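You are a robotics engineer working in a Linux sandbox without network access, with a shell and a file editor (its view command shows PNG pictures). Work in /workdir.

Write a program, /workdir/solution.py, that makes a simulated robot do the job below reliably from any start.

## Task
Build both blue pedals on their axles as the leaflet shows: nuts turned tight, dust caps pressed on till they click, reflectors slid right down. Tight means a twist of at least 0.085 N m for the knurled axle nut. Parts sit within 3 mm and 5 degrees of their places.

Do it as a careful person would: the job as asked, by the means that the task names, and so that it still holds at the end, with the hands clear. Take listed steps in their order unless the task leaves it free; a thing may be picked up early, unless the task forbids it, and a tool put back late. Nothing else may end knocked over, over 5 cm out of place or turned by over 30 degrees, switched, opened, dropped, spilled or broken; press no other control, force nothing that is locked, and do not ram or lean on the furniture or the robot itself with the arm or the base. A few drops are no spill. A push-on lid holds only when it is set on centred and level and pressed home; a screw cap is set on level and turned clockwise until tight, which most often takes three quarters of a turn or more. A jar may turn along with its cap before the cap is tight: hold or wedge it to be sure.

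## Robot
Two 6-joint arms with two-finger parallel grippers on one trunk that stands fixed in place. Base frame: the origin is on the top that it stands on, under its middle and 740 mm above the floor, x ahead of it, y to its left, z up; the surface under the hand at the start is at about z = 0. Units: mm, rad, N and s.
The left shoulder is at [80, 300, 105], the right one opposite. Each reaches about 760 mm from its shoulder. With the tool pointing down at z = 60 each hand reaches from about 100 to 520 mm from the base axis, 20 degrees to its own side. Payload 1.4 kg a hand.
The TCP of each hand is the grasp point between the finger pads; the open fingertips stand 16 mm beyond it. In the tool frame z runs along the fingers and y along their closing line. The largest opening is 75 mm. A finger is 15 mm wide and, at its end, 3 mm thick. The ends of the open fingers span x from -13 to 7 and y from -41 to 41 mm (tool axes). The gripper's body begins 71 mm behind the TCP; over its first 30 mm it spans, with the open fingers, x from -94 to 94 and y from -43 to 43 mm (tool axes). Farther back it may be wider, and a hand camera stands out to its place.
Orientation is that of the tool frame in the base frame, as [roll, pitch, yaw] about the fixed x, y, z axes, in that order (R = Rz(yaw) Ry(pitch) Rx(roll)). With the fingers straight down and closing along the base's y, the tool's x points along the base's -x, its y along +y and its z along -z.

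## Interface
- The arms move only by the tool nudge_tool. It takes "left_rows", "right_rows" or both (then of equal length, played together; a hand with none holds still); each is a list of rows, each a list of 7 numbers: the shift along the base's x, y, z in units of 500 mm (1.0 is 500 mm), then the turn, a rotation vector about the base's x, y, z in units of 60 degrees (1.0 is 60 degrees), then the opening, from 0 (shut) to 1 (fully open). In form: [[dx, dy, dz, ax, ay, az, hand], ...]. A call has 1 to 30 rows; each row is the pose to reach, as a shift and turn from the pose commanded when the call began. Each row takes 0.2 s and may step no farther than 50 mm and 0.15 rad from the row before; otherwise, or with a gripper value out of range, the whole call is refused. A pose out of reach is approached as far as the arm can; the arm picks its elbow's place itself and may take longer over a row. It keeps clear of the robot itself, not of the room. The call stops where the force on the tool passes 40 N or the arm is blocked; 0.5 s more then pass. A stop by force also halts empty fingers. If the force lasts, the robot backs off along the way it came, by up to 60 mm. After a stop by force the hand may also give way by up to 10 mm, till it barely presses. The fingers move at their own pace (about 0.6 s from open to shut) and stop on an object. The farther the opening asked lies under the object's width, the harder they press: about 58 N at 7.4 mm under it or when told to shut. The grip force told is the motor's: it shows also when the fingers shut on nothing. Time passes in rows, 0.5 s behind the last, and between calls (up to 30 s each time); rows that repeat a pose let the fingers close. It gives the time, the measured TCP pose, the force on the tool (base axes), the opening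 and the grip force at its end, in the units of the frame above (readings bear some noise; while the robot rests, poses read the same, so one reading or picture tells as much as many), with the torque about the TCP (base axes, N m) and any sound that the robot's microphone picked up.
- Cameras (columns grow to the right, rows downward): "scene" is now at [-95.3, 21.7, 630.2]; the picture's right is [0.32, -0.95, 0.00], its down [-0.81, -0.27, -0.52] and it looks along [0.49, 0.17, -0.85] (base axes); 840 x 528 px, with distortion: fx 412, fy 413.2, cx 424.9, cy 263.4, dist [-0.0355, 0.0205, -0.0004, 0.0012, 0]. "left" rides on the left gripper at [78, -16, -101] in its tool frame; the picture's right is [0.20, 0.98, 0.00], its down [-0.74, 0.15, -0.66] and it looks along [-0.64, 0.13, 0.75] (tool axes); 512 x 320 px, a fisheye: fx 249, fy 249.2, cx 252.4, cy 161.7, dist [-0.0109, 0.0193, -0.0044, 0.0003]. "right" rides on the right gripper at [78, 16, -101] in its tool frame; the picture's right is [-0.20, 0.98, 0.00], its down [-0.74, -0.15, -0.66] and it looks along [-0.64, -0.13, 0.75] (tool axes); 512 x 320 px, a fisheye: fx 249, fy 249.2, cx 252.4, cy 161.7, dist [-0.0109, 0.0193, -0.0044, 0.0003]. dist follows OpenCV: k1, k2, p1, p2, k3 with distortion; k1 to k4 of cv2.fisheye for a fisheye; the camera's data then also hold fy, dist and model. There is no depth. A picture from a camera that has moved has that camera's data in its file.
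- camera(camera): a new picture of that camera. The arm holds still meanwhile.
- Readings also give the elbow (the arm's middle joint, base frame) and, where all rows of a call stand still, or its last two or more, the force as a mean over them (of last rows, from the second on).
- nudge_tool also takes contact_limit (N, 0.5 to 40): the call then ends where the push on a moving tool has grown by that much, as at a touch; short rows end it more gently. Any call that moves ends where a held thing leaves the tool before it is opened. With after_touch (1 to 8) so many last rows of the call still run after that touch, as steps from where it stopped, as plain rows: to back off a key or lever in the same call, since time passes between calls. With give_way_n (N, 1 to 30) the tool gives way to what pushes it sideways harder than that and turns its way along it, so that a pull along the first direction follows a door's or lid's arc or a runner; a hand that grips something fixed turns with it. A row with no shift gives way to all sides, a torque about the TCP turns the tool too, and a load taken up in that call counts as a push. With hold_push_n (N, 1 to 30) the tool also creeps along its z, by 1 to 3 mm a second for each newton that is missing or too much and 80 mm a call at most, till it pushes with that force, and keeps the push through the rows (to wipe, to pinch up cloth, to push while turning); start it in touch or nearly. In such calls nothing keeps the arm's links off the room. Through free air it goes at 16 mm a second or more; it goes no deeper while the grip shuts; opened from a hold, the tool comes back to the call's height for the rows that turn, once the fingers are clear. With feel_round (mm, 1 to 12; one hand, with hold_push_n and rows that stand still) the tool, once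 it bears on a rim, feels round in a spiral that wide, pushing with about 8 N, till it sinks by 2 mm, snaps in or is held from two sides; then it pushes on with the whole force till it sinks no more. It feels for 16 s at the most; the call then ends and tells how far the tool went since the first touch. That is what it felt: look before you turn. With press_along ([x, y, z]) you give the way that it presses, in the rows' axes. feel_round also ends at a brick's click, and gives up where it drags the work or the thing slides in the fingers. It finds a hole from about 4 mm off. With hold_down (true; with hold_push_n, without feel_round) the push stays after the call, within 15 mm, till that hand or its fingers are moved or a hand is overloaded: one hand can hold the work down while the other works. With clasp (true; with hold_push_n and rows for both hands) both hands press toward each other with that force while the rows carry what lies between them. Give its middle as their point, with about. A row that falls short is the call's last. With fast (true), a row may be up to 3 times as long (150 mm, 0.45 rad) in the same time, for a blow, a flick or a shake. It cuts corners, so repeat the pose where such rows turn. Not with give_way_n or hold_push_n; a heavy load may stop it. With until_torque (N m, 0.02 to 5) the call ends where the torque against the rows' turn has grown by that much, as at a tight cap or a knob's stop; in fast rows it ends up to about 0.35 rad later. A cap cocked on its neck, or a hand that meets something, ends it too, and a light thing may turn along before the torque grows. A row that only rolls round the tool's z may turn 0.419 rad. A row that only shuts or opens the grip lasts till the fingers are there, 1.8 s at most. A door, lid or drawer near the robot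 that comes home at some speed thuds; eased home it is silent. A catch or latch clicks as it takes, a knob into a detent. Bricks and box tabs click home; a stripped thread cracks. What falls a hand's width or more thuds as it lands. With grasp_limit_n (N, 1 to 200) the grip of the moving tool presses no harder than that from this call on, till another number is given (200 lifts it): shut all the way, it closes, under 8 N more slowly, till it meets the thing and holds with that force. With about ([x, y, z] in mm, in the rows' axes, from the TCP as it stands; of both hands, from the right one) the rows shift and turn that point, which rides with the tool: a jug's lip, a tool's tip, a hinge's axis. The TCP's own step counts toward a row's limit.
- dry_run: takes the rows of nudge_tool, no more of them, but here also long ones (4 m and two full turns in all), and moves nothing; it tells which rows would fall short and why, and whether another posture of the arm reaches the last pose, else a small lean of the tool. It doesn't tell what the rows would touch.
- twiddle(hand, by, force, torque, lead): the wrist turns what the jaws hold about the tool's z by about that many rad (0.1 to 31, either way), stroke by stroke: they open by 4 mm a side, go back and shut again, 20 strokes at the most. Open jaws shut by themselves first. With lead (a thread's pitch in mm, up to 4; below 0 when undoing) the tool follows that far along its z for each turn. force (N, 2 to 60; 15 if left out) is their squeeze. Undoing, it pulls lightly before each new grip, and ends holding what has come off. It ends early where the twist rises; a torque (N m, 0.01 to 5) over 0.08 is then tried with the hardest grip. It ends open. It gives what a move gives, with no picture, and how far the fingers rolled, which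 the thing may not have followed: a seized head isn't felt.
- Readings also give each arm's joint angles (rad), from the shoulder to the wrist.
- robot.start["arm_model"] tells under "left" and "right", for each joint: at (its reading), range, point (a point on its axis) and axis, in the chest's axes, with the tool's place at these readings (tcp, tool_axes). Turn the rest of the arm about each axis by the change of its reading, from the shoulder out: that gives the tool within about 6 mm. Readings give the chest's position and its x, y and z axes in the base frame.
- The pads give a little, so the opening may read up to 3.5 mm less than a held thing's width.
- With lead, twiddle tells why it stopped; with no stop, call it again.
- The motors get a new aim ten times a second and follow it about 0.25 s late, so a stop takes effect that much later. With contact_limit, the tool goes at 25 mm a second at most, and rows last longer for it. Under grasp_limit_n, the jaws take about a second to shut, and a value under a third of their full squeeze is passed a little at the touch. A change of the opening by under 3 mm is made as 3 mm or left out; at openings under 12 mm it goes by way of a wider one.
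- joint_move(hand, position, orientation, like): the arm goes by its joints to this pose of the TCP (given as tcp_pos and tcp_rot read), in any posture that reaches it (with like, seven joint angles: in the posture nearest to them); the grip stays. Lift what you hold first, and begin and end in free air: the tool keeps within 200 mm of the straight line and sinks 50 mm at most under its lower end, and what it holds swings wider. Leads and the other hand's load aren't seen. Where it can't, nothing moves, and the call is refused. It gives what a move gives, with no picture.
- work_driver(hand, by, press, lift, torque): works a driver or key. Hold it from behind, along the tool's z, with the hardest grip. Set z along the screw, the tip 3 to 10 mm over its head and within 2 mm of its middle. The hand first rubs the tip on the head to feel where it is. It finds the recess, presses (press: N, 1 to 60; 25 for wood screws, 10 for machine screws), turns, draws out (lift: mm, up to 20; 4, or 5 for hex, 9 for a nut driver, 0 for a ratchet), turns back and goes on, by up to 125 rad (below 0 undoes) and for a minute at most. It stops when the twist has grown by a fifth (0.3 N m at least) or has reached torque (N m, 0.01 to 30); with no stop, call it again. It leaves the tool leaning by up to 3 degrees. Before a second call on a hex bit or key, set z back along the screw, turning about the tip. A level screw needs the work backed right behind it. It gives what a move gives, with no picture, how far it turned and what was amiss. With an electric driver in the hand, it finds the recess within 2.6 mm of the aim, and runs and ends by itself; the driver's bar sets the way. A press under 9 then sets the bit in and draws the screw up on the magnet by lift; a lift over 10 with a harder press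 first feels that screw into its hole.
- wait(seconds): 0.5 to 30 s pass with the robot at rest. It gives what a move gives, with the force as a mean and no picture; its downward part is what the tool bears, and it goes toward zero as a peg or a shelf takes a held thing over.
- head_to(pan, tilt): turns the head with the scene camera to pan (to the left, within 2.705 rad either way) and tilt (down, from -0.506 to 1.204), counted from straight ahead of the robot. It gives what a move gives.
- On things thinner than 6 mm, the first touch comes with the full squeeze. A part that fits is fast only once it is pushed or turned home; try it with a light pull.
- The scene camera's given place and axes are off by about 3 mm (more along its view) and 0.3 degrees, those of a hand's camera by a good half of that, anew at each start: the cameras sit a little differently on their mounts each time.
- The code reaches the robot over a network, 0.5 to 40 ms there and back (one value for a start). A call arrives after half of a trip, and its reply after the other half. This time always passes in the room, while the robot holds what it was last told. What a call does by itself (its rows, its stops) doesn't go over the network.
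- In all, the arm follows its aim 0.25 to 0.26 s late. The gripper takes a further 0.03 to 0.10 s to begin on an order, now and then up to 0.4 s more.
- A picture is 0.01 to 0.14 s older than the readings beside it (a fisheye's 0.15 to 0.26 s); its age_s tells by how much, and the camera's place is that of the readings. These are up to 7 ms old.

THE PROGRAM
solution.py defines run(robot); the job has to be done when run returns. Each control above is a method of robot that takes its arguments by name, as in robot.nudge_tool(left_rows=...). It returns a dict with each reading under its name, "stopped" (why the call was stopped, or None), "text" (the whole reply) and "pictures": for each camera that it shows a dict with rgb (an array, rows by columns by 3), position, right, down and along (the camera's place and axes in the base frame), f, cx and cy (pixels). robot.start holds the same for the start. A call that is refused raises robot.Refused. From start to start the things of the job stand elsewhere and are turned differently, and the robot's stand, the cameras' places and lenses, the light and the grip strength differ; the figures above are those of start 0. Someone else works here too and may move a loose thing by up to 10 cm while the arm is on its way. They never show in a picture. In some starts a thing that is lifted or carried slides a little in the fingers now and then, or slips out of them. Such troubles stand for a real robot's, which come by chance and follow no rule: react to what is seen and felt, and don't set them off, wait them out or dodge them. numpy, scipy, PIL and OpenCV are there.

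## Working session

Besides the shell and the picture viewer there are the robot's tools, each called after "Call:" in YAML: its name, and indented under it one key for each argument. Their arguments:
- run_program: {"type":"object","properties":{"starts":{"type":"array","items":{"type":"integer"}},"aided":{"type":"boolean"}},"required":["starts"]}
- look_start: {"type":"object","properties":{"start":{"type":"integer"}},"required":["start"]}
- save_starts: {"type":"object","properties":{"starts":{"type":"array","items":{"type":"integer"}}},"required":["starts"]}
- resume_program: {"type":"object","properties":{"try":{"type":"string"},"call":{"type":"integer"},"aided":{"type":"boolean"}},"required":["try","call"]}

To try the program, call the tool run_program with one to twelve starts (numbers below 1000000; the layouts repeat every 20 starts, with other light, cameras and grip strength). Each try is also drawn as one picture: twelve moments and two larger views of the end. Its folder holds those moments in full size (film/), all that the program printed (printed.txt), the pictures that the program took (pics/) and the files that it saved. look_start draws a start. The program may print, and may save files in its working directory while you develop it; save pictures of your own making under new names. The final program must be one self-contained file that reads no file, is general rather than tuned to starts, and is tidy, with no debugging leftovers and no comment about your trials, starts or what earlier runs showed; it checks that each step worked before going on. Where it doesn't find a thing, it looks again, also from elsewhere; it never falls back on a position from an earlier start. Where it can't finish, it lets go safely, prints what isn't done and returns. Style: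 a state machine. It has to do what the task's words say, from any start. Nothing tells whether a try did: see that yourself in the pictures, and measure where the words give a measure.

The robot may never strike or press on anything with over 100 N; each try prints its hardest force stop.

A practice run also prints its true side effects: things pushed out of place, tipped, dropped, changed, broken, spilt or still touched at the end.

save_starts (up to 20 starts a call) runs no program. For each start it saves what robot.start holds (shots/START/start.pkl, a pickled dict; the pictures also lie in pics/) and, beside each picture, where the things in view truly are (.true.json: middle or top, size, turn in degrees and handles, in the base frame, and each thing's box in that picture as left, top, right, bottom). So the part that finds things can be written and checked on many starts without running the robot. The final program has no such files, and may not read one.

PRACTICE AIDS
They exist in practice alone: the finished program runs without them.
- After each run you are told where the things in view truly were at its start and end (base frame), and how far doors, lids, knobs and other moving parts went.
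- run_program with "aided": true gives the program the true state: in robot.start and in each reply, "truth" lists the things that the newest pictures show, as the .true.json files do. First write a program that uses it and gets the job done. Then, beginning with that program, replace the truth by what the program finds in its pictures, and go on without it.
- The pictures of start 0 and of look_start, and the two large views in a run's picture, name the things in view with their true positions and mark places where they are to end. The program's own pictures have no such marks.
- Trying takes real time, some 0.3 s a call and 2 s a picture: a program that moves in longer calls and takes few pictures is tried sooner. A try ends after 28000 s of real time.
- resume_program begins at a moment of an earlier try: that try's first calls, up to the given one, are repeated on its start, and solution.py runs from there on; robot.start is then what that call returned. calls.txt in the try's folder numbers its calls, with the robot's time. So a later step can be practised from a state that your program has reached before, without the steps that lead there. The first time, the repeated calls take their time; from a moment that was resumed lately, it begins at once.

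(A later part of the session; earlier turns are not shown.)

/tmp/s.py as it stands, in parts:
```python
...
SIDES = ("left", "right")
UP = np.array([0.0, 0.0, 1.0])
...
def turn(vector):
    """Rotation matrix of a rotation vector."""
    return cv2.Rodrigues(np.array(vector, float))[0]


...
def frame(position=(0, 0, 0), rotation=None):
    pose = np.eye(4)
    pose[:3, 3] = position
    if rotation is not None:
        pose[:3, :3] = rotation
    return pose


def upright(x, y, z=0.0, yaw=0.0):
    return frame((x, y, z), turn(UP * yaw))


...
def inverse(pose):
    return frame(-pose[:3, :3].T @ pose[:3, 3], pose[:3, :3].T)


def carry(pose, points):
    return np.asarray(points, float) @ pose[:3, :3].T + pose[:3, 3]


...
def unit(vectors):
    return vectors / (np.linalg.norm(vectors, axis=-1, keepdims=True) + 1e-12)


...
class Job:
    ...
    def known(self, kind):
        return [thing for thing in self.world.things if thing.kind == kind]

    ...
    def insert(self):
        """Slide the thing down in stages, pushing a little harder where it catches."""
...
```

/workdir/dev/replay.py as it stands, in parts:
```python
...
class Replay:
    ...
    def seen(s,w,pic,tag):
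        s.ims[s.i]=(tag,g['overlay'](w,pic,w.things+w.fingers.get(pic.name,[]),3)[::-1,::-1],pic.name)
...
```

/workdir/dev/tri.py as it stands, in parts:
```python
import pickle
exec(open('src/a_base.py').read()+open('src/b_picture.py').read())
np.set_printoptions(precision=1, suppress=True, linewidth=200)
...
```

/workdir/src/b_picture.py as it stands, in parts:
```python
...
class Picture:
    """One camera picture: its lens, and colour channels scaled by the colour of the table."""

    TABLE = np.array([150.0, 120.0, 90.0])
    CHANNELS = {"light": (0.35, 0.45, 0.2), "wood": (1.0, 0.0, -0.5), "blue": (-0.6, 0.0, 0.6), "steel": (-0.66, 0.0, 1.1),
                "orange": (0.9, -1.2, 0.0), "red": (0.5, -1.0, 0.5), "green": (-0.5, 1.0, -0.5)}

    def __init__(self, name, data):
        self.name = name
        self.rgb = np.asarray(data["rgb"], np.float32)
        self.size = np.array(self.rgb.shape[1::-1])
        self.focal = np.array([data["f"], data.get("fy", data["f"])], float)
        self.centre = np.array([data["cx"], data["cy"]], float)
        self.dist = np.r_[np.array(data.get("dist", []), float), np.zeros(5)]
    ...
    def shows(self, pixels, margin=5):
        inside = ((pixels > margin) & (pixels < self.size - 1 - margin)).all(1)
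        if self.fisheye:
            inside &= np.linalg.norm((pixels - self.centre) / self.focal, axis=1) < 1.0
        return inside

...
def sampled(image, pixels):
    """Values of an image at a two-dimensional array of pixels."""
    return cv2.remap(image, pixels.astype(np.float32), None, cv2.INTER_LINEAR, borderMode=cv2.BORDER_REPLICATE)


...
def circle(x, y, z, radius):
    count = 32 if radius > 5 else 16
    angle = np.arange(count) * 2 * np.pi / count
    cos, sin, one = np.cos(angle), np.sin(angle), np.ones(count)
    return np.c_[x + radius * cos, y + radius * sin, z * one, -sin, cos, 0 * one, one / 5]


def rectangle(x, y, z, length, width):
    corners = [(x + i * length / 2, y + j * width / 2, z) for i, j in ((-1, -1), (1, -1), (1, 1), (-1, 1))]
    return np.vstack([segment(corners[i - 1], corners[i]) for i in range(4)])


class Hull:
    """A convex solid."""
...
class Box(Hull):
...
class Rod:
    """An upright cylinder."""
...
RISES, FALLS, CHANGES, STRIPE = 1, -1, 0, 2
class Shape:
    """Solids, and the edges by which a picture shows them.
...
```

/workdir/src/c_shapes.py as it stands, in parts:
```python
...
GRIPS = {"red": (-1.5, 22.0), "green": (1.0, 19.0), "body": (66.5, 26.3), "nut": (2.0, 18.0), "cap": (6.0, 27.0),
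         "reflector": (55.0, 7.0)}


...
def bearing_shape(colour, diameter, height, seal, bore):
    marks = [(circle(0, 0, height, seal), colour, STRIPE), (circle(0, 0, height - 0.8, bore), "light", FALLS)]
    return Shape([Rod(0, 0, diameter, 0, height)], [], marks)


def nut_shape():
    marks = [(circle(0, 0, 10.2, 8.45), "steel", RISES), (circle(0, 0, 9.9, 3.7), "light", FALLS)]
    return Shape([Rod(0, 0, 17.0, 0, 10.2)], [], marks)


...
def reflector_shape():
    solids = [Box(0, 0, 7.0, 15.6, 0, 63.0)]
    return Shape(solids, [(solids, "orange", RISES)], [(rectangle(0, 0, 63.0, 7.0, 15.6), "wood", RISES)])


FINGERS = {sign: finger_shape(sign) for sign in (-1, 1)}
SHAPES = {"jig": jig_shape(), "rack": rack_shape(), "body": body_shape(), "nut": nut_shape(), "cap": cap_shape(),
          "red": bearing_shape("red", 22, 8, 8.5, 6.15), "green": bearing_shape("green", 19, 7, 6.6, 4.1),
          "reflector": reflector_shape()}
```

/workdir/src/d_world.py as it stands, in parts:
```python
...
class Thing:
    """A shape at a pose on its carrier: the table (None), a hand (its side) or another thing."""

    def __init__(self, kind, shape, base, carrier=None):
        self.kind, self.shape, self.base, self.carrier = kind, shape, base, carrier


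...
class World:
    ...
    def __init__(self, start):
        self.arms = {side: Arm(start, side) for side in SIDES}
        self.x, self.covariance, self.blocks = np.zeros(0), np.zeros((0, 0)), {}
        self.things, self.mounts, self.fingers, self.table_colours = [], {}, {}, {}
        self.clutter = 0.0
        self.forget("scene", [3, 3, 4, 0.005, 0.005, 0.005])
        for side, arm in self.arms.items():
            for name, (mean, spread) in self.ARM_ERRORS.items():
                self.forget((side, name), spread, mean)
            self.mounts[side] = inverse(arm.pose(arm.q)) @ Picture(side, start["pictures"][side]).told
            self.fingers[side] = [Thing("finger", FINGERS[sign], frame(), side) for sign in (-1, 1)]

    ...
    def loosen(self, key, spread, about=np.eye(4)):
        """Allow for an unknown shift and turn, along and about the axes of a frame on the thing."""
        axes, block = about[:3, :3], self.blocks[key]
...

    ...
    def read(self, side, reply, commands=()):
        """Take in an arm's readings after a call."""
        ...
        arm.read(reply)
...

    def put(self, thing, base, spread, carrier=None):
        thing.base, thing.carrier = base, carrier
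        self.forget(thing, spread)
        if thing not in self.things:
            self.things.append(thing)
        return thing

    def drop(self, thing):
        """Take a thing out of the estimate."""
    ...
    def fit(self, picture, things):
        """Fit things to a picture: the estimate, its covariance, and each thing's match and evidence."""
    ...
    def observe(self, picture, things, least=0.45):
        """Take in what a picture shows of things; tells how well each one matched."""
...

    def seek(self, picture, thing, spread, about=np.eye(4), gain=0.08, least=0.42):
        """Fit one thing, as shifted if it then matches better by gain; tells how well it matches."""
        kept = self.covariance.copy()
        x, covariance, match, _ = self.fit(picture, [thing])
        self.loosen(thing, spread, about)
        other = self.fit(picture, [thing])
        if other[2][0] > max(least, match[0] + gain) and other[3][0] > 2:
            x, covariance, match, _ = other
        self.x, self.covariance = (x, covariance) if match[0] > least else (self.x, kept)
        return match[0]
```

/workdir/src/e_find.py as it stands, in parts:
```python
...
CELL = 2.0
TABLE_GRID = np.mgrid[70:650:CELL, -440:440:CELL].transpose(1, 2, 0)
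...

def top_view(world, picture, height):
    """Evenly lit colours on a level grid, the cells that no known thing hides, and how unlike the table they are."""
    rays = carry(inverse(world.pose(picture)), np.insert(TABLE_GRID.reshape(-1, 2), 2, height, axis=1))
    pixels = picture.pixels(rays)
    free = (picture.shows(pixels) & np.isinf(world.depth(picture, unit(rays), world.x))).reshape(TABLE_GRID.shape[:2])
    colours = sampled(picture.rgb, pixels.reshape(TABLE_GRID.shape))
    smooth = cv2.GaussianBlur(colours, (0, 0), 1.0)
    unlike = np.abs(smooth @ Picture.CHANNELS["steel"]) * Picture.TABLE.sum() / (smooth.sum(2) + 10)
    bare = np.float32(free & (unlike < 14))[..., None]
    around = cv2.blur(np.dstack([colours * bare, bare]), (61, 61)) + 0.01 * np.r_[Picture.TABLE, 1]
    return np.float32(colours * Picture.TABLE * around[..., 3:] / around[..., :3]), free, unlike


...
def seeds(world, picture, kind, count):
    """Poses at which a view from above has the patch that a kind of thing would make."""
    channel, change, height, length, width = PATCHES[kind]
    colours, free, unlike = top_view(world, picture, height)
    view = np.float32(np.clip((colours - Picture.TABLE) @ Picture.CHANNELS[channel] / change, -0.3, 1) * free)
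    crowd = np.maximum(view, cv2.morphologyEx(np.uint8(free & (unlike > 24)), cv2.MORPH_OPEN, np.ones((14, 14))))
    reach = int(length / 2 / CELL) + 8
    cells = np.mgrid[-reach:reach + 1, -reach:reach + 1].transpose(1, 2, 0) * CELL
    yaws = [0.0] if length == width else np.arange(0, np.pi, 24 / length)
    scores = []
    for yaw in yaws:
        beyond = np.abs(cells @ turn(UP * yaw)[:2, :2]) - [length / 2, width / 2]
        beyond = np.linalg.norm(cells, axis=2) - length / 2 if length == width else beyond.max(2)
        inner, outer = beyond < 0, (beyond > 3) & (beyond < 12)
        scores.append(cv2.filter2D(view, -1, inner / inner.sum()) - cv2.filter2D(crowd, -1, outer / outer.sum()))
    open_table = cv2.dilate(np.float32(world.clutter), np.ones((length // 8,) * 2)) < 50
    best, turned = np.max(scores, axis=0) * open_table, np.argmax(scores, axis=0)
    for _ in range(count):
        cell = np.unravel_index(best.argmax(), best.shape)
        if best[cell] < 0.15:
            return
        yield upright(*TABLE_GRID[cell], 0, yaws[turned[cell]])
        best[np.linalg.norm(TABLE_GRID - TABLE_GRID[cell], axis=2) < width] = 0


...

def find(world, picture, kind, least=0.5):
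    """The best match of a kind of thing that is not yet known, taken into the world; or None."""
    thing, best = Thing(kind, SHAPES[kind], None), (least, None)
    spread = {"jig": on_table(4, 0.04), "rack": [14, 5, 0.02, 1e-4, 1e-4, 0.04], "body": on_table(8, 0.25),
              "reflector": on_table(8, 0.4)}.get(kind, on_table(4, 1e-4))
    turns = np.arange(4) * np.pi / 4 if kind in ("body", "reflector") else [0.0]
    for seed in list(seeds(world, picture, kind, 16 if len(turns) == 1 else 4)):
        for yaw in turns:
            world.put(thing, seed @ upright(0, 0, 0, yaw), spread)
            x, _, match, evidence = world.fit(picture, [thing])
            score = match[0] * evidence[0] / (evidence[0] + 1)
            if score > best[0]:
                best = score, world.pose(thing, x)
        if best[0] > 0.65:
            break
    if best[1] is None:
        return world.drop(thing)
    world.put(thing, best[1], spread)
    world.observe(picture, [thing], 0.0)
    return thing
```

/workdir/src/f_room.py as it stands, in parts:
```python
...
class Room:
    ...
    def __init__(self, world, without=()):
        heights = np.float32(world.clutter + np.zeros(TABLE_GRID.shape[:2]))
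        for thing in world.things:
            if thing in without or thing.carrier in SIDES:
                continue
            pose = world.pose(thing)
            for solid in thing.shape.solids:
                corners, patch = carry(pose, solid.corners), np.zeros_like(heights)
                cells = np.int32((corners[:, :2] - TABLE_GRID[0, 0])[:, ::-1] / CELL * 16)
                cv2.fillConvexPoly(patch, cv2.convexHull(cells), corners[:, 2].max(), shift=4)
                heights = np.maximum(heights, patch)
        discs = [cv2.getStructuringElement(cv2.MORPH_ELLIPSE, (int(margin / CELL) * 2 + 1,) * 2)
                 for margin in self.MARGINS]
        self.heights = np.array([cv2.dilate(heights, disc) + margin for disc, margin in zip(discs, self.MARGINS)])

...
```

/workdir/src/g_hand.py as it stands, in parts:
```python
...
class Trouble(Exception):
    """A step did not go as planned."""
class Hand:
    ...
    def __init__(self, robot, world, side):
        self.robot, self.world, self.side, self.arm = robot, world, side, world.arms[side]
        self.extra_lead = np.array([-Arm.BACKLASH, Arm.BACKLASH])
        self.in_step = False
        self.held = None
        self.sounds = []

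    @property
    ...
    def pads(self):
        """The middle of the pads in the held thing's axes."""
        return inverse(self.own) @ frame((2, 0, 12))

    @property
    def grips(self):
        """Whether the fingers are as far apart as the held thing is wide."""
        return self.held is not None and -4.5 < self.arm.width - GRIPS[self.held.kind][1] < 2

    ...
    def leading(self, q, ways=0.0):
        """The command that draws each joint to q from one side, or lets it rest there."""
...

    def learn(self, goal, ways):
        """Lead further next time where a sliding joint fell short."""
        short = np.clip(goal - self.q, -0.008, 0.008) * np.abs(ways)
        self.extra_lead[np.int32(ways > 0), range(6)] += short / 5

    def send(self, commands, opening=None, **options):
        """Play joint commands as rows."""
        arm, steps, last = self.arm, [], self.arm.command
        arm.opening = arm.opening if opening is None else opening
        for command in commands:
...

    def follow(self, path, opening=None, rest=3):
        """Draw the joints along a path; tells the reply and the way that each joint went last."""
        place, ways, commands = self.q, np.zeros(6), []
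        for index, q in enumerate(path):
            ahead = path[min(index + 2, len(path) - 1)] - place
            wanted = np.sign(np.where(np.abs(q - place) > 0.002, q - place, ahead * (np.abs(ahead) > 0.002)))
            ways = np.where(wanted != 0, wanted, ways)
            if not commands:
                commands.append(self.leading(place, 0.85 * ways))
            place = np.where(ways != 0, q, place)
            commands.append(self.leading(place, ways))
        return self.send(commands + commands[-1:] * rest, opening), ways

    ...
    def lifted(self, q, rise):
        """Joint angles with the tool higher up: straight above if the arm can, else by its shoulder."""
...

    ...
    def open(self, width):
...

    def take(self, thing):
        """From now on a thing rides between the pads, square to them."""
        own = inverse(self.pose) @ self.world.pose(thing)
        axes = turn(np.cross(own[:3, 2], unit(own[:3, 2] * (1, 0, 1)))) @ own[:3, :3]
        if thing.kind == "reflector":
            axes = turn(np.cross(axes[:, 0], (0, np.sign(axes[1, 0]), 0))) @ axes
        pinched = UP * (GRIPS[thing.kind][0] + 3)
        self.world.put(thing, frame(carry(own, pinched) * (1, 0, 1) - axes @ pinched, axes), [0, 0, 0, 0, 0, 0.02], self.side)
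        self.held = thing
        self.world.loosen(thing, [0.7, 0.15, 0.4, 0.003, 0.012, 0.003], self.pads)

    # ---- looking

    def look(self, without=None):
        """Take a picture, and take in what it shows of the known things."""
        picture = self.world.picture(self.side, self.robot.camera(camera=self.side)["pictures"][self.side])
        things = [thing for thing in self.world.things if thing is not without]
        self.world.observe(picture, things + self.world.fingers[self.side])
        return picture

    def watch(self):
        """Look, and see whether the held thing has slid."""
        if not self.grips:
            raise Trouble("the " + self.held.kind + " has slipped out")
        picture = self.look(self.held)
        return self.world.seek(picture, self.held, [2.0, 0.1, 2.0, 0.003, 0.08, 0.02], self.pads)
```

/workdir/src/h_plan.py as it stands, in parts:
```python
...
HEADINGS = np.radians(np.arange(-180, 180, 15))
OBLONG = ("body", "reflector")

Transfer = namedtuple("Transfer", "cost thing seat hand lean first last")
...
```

```bash
cd /workdir && cp -r src /tmp/src_018 && python3 - <<'EOF'
import re
def sub(f,a,b,n=1):
    s=open('src/'+f).read(); assert s.count(a)>=1,(f,a); assert n!=1 or s.count(a)==1,(f,a,s.count(a)); open('src/'+f,'w').write(s.replace(a,b))
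# ---- pictures, shapes
sub('b_picture.py','''    CHANNELS = {"light": (0.35, 0.45, 0.2), "wood": (1.0, 0.0, -0.5), "blue": (-0.6, 0.0, 0.6), "steel": (-0.66, 0.0, 1.1),
                "orange": (0.9, -1.2, 0.0), "red": (0.5, -1.0, 0.5), "green": (-0.5, 1.0, -0.5)}''',
'''    CHANNELS = {"light": (0.35, 0.45, 0.2), "dark": (-0.2, -0.25, -0.12), "wood": (1.0, 0.0, -0.5),
                "blue": (-0.6, 0.0, 0.6), "steel": (-0.66, 0.0, 1.1), "orange": (0.9, -1.2, 0.0),
                "red": (0.5, -1.0, 0.5), "green": (-0.5, 1.0, -0.5)}''')
sub('c_shapes.py','''"reflector": (55.0, 7.0)}
''','''"reflector": (30.0, 7.0)}
OBLONG = ("body", "reflector")
BOARDS = ("jig", "rack")
''')
sub('c_shapes.py','''    marks = [(circle(0, 0, height, seal), colour, STRIPE), (circle(0, 0, height - 0.8, bore), "light", FALLS)]
''','''    marks = [(circle(0, 0, height, seal), channel, STRIPE) for channel in (colour, "dark")]
    marks += [(circle(0, 0, height - 0.8, bore), "steel", FALLS)]
''')
sub('c_shapes.py','''    marks = [(circle(0, 0, 10.2, 8.45), "steel", RISES), (circle(0, 0, 9.9, 3.7), "light", FALLS)]
    return Shape([Rod(0, 0, 17.0, 0, 10.2)], [], marks)''','''    rim, bore = circle(0, 0, 10.9, 8.55), circle(0, 0, 10.6, 3.9)
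    marks = [(rim, "light", CHANGES), (rim, "wood", CHANGES), (bore, "light", FALLS), (bore, "steel", FALLS)]
    return Shape([Rod(0, 0, 17.1, 0, 10.9)], [], marks)''')
sub('c_shapes.py','''    solids = [Box(0, 0, 7.0, 15.6, 0, 63.0)]
    return Shape(solids, [(solids, "orange", RISES)], [(rectangle(0, 0, 63.0, 7.0, 15.6), "wood", RISES)])''',
'''    rings = ((0, 2.5, 6.8), (2.5, 3.5, 7.9), (61.5, 3.5, 7.9), (64, 2.5, 6.8))
    solids = [Hull([(i * x, j * y, z) for z, x, y in rings for i in (-1, 1) for j in (-1, 1)])]
    return Shape(solids, [(solids, "orange", RISES)], [(rectangle(0, 0, 64, 5.0, 13.6), "wood", CHANGES)])''')
sub('c_shapes.py','22, 8, 8.5, 6.15','22, 8, 8.62, 6.15'); sub('c_shapes.py','19, 7, 6.6, 4.1','19, 7, 6.72, 4.1')
# ---- world
s=open('src/d_world.py').read(); i=s.index('    def seek(')
open('src/d_world.py','w').write(s[:i]+'''    def seek(self, picture, thing, spread, about=np.eye(4), gain=0.08, refine=True):
        """Fit one thing, as shifted if it then matches better by gain; tells whether it is seen."""
        least = {"body": 0.5, "cap": 0.42}.get(thing.kind, 0.37)
        before = self.x, self.covariance.copy()
        *still, match, _ = self.fit(picture, [thing])
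        self.loosen(thing, spread, about)
        *moved, better, evidence = self.fit(picture, [thing])
        has_moved = better[0] > max(least, match[0] + gain) and evidence[0] > 2
        self.x, self.covariance = moved if has_moved else still if refine and match[0] > least else before
        return has_moved or match[0] > least
''')
sub('d_world.py','''        self.clutter = 0.0
''','''        self.clutter, self.refuted = 0.0, []
''')
sub('d_world.py','''    def put(self, thing''','''    def known(self, *kinds):
        return [thing for thing in self.things if thing.kind in kinds]

    def put(self, thing''')
# ---- find
sub('e_find.py','''def top_view(world, picture, height):
    """Evenly lit colours on a level grid, the cells that no known thing hides, and how unlike the table they are."""
    rays = carry(inverse(world.pose(picture)), np.insert(TABLE_GRID.reshape(-1, 2), 2, height, axis=1))
    pixels = picture.pixels(rays)
    free = (picture.shows(pixels) & np.isinf(world.depth(picture, unit(rays), world.x))).reshape(TABLE_GRID.shape[:2])
    colours = sampled(picture.rgb, pixels.reshape(TABLE_GRID.shape))
    smooth = cv2.GaussianBlur(colours, (0, 0), 1.0)
    unlike = np.abs(smooth @ Picture.CHANNELS["steel"]) * Picture.TABLE.sum() / (smooth.sum(2) + 10)
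    bare = np.float32(free & (unlike < 14))[..., None]
''','''def relief(world, things):
    """How high these things stand in each cell."""
    heights = np.zeros(TABLE_GRID.shape[:2], np.float32)
    for thing in things:
        pose = world.pose(thing)
        for solid in thing.shape.solids:
            corners, patch = carry(pose, solid.corners), np.zeros_like(heights)
            cells = np.int32((corners[:, :2] - TABLE_GRID[0, 0])[:, ::-1] / CELL * 16)
            cv2.fillConvexPoly(patch, cv2.convexHull(cells), corners[:, 2].max(), shift=4)
            heights = np.maximum(heights, patch)
    return heights


def top_view(world, picture, heights):
    """Evenly lit colours at these heights, the cells that no known thing hides, and how unlike the table they are."""
    shape = TABLE_GRID.shape[:2]
    rays = carry(inverse(world.pose(picture)), np.dstack([TABLE_GRID, np.broadcast_to(heights, shape)]).reshape(-1, 3))
    pixels, depth = picture.pixels(rays), world.depth(picture, unit(rays), world.x)
    free = (picture.shows(pixels) & (depth > np.linalg.norm(rays, axis=1) + 5)).reshape(shape)
    colours = sampled(picture.rgb, pixels.reshape(TABLE_GRID.shape))
    smooth = cv2.GaussianBlur(colours, (0, 0), 1.0)
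    unlike = np.abs(smooth @ Picture.CHANNELS["steel"]) * Picture.TABLE.sum() / (smooth.sum(2) + 10)
    bare = np.float32(free & np.isinf(depth).reshape(shape) & (unlike < 14))[..., None]
''')
sub('e_find.py','''    colours, free, unlike = top_view(world, picture, height)
    view =''','''    floors = relief(world, world.known(*BOARDS)) * (length < 30)
    colours, free, unlike = top_view(world, picture, floors + height)
    view =''')
sub('e_find.py','''    best, turned = np.max(scores, axis=0) * open_table, np.argmax(scores, axis=0)
''','''    best, turned = np.max(scores, axis=0) * open_table * (floors < 25), np.argmax(scores, axis=0)
    for place in (place for other, place in world.refuted if other == kind):
        best[np.linalg.norm(TABLE_GRID - place, axis=2) < 10] = 0
''')
sub('e_find.py','''upright(*TABLE_GRID[cell], 0, yaws''','''upright(*TABLE_GRID[cell], floors[cell], yaws''')
sub('e_find.py','''def find(world, picture, kind, least=0.5):
    """The best match of a kind of thing that is not yet known, taken into the world; or None."""
    thing, best = Thing(kind, SHAPES[kind], None), (least, None)
''','''def find(world, picture, thing):
    """Take a thing into the world where it matches a picture best; tells whether it is there."""
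    kind, best = thing.kind, (0.5, None)
''')
sub('e_find.py','''    if best[1] is None:
        return world.drop(thing)
    world.put(thing, best[1], spread)
    world.observe(picture, [thing], 0.0)
    return thing
''','''    world.drop(thing)
    if best[1] is not None:
        world.observe(picture, [world.put(thing, best[1], spread)], 0.0)
    return best[1] is not None
''')
sub('d_world.py','''    def __init__(self, kind, shape, base, carrier=None):
        self.kind, self.shape, self.base, self.carrier = kind, shape, base, carrier
''','''    def __init__(self, kind, shape=None, carrier=None):
        self.kind, self.shape, self.base, self.carrier = kind, shape or SHAPES[kind], frame(), carrier
''')
sub('d_world.py','Thing("finger", FINGERS[sign], frame(), side)','Thing("finger", FINGERS[sign], side)')
# ---- room
s=open('src/f_room.py').read(); i=s.index('        heights = np.float32(world.clutter'); j=s.index('        discs =')
open('src/f_room.py','w').write(s[:i]+'''        standing = [thing for thing in world.things if thing not in without and thing.carrier not in SIDES]
        heights = np.float32(np.maximum(world.clutter, relief(world, standing)))
'''+s[j:])
# ---- hand
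sub('g_hand.py','''        """The middle of the pads in the held thing's axes."""
        return inverse(self.own) @ frame((2, 0, 12))
''','''        """The middle of the pads in the held thing's axes: y along their closing line, z along the thing."""
        tool = inverse(self.own)
        return upright(*carry(tool, (2, 0, 12)), np.arctan2(-tool[0, 1], tool[1, 1]))
''')
sub('g_hand.py','-4.5 < self.arm.width - GRIPS[self.held.kind][1] < 2','-3.8 < self.arm.width - GRIPS[self.held.kind][1] < 2')
sub('g_hand.py','''        """Lead further next time where a sliding joint fell short."""
        short = np.clip(goal - self.q, -0.008, 0.008) * np.abs(ways)
        self.extra_lead[np.int32(ways > 0), range(6)] += short / 5
''','''        """Lead further next time where a sliding joint fell short."""
        if np.abs(goal - self.q).max() > 0.06 or np.abs(goal - self.q)[:3].max() > 0.025:
            self.in_step = False
            raise Trouble("something holds the arm back")
        short = np.clip(goal - self.q, -0.008, 0.008) * np.abs(ways)
        self.extra_lead[np.int32(ways > 0), range(6)] += short / 5
        self.extra_lead = np.clip(self.extra_lead, -0.018, 0.018)
''')
sub('g_hand.py','''    def follow(self''','''    def meets_robot(self, q):
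        """Whether the robot would stop short of these joint angles, to keep clear of its own body."""
        above = self.lifted(q, 80) - np.eye(6)[2] * 0.2
        rows = self.arm.rows([above, self.leading(q, 1.5 * self.DOWNWARD)], [45, 45])
        return "body" in self.robot.dry_run(**{self.side + "_rows": rows})["text"]

    def follow(self''')
sub('g_hand.py','''        self.held = None
        self.sounds = []
''','''        self.held = None
        self.sounds, self.bumps = [], []
''')
s=open('src/g_hand.py').read(); i=s.index('    def take(self'); j=s.index('    # ---- looking')
s=s[:i]+'''    def take(self, thing):
        """From now on a thing rides between the pads, square to them."""
        picture = self.look(thing)
        own = inverse(self.pose) @ self.world.pose(thing)
        axes = turn(np.cross(own[:3, 2], unit(own[:3, 2] * (1, 0, 1)))) @ own[:3, :3]
        if thing.kind == "reflector":
            axes = turn(np.cross(axes[:, 0], (0, np.sign(axes[1, 0]), 0))) @ axes
        pinched = UP * (GRIPS[thing.kind][0] + 3)
        base = frame(carry(own, pinched) * (1, 0, 1) - axes @ pinched, axes)
        self.held = self.world.put(thing, base, [0, 0, 0, 0, 0, 0.02], self.side)
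        self.world.loosen(thing, [0.6, 0.15, 0.3, 0.003, 0.01 if thing.kind == "body" else 0.004, 0.003], self.pads)
        self.world.observe(picture, [thing])

'''+s[j:]
i=s.index('        picture = self.look(self.held)')
s=s[:i]+'''        slide = [1.5, 0.1, 4.0, 0.003, 0.06 if self.held.kind in OBLONG else 0.01, 0.02]
        self.world.seek(self.look(self.held), self.held, slide, self.pads, gain=0.13, refine=False)
'''
open('src/g_hand.py','w').write(s)
sub('h_plan.py','OBLONG = ("body", "reflector")\n','')
EOF
sed -n 1,200p runs/018_start3/notes.txt | awk '/approach nut/{f=1} f' | cut -c1-170 | head -70
```

```text
#236 == approach nut left cost 2.6 lean 18 -30 -120 from [315.3  43.9   0. ]
#238    seek nut 0.74 at [315.3  43.9   0. ] moved [0. 0. 0.] [-0. -0. -0.] true-est [1.7 2.1 0.5] tilt 0 est 0.0
#241    seek nut 0.56 at [315.3  43.9   0. ] moved [0. 0. 0.] [-0. -0.  0.] true-est [1.7 2.1 0.5] tilt 0 est 0.0
#241 == grasp 
#242    glide to z 19.4 miss [ 3.1 -1.4  4.5] F [-0.9, 0.3, 5.7] w 32.6
#243    glide to z 19.4 miss [ 3.  -1.7  4.2] F [2.6, -0.9, 4.0] w 32.6
#243    XX Trouble('the fingers met something')
#243 == recover 
#243    open [-0.15, -0.21, 0.08] grip 0.0 32.6
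#245 == survey 
#249    seek cap 0.97 at [ 275.3 -176.2   -0. ] moved [-0.  0.  0.] [-0.  0.  0.] true-est [2.7 2.2 0.5] tilt 0 est 0.0
#249    seek cap 0.85 at [316.5 264.4   0. ] moved [-0. -0. -0.] [0. 0. 0.] true-est [1.5 1.6 0.5] tilt 0 est 0.0
#249    seek nut 0.96 at [315.2  43.9   0. ] moved [0. 0. 0.] [ 0. -0.  0.] true-est [1.8 2.1 0.5] tilt 0 est 0.0
#249    seek nut 0.89 at [ 440.  -136.1    0. ] moved [0. 0. 0.] [ 0. -0.  0.] true-est [3.  2.1 0.5] tilt 0 est 0.0
#249 == approach nut left cost 2.6 lean 18 -30 -120 from [315.2  43.9   0. ]
#251    seek nut 0.72 at [315.2  43.9   0. ] moved [-0.  0.  0.] [-0. -0.  0.] true-est [1.8 2.1 0.5] tilt 0 est 0.0
#255    seek nut 0.62 at [315.2  43.9   0. ] moved [-0. -0.  0.] [-0. -0.  0.] true-est [1.8 2.1 0.5] tilt 0 est 0.0
#255 == grasp 
#256    glide to z 19.4 miss [ 0.3 -0.5  1.4] F [0.3, 0.8, 2.2] w 32.6
#257    glide to z 19.4 miss [ 0.3 -0.5  1.5] F [1.1, -1.6, 1.3] w 32.6
#259    seek nut 0.51 at [317.7  50.5   0.7] moved [-0.9  0.5  0.8] [-1.8 -3.2 -0. ] true-est [ 2.6  1.4 -0.2] tilt 0 est 3.7
#261    seek nut 0.66 at [317.8  50.4  20.6] moved [ 0.  -0.   0.1] [-0.2 -0.3  0. ] true-est [ 2.5  1.5 -1.1] tilt 0 est 3.8
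#261 == bring 
#263    seek nut 0.60 at [384.2 128.9 145.6] moved [ 0.3 -0.2  1.4] [-3.  -5.2 -0.1] true-est [ 2.4  1.8 -2. ] tilt 4 est 6.1
#263 == align 
#270    seek nut 0.58 at [382.9 127.4 132.5] moved [-0.3  0.2  0.4] [-0.   0.   0.1] true-est [ 2.1  1.6 -3. ] tilt 10 est 0.2
#270 == insert 
#271    glide to z 143.2 miss [0.1 1.  4. ] F [6.0, -3.5, 3.6] w 16.3
#272    glide to z 135.2 miss [-0.3  0.5  9.8] F [3.9, -1.9, 9.5] w 16.3
#272 == press_home 
#273    press 4 [382.7 128.6 126.9] F [-5.9, 3.0, 5.6]
#274    press 8 [382.8 128.4 126.2] F [-4.6, 2.8, 10.3]
#277    seek nut 0.61 at [382.4 128.6 129.6] moved [-0.7  0.4  0.9] [-1.6 -2.7 -0. ] true-est [ 3.   1.2 -3.1] tilt 6 est 3.7
#277    XX Trouble('the nut is not down')
#277 == recover 
#278 == bring 
#280    seek nut 0.54 at [383.5 128.  141.7] moved [-0.1  0.   0.3] [-0.2 -0.3  0. ] true-est [ 3.5  1.  -4.2] tilt 10 est 0.3
#280 == align 
#285    seek nut 0.52 at [382.9 128.2 131.8] moved [-0.   0.   0.1] [-0.  -0.1  0. ] true-est [ 3.1  1.8 -4.3] tilt 10 est 0.1
#285 == insert 
#286    glide to z 141.8 miss [-0.3  0.9  3.9] F [6.4, -4.8, 5.0] w 16.3
#287    glide to z 133.8 miss [-0.5  0.4 10.7] F [5.6, -1.6, 11.1] w 16.3
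#287 == press_home 
#288    press 4 [382.5 128.4 127.7] F [-4.8, 2.5, 6.3]
#289    press 8 [382.7 128.3 127.2] F [-4.6, 2.5, 10.4]
#292    seek nut 0.07 at [382.7 128.4 129.5] moved [0. 0. 0.] [0. 0. 0.] true-est [ 2.3  1.5 -4. ] tilt 0 est 0.4
#292    XX Trouble('the nut is not down')
#292 == recover 
#293 == bring 
#295    seek nut 0.05 at [383.1 127.4 144.1] moved [0. 0. 0.] [0. 0. 0.] true-est [ 2.9  1.6 -4.6] tilt 1 est 0.3
#295 == align 
#299    seek nut 0.43 at [378.1 129.8 130.2] moved [-3.1  1.8 -1.6] [4.  6.9 0.3] true-est [ 5.2  0.5 -2.7] tilt 1 est 8.0
#308    seek nut 0.13 at [382.1 126.9 133.7] moved [0. 0. 0.] [0. 0. 0.] true-est [ 5.9  0.1 -2.2] tilt 3 est 0.3
#313    seek nut 0.09 at [381.9 127.7 132.3] moved [0. 0. 0.] [0. 0. 0.] true-est [ 5.1 -0.7 -1.8] tilt 3 est 0.0
#313 == insert 
#314    glide to z 144.1 miss [0.2 0.1 4.7] F [5.4, -3.7, 4.0] w 16.3
#315    glide to z 136.1 miss [-0.8  0.1 11.1] F [1.8, -1.9, 14.4] w 16.3
#316    glide to z 124.1 miss [-1.2  0.2 22.5] F [-0.4, 0.6, 17.7] w 16.3
#316 == press_home 
#317    press 4 [382.5 127.6 128.7] F [-5.7, 2.8, 6.3]
```

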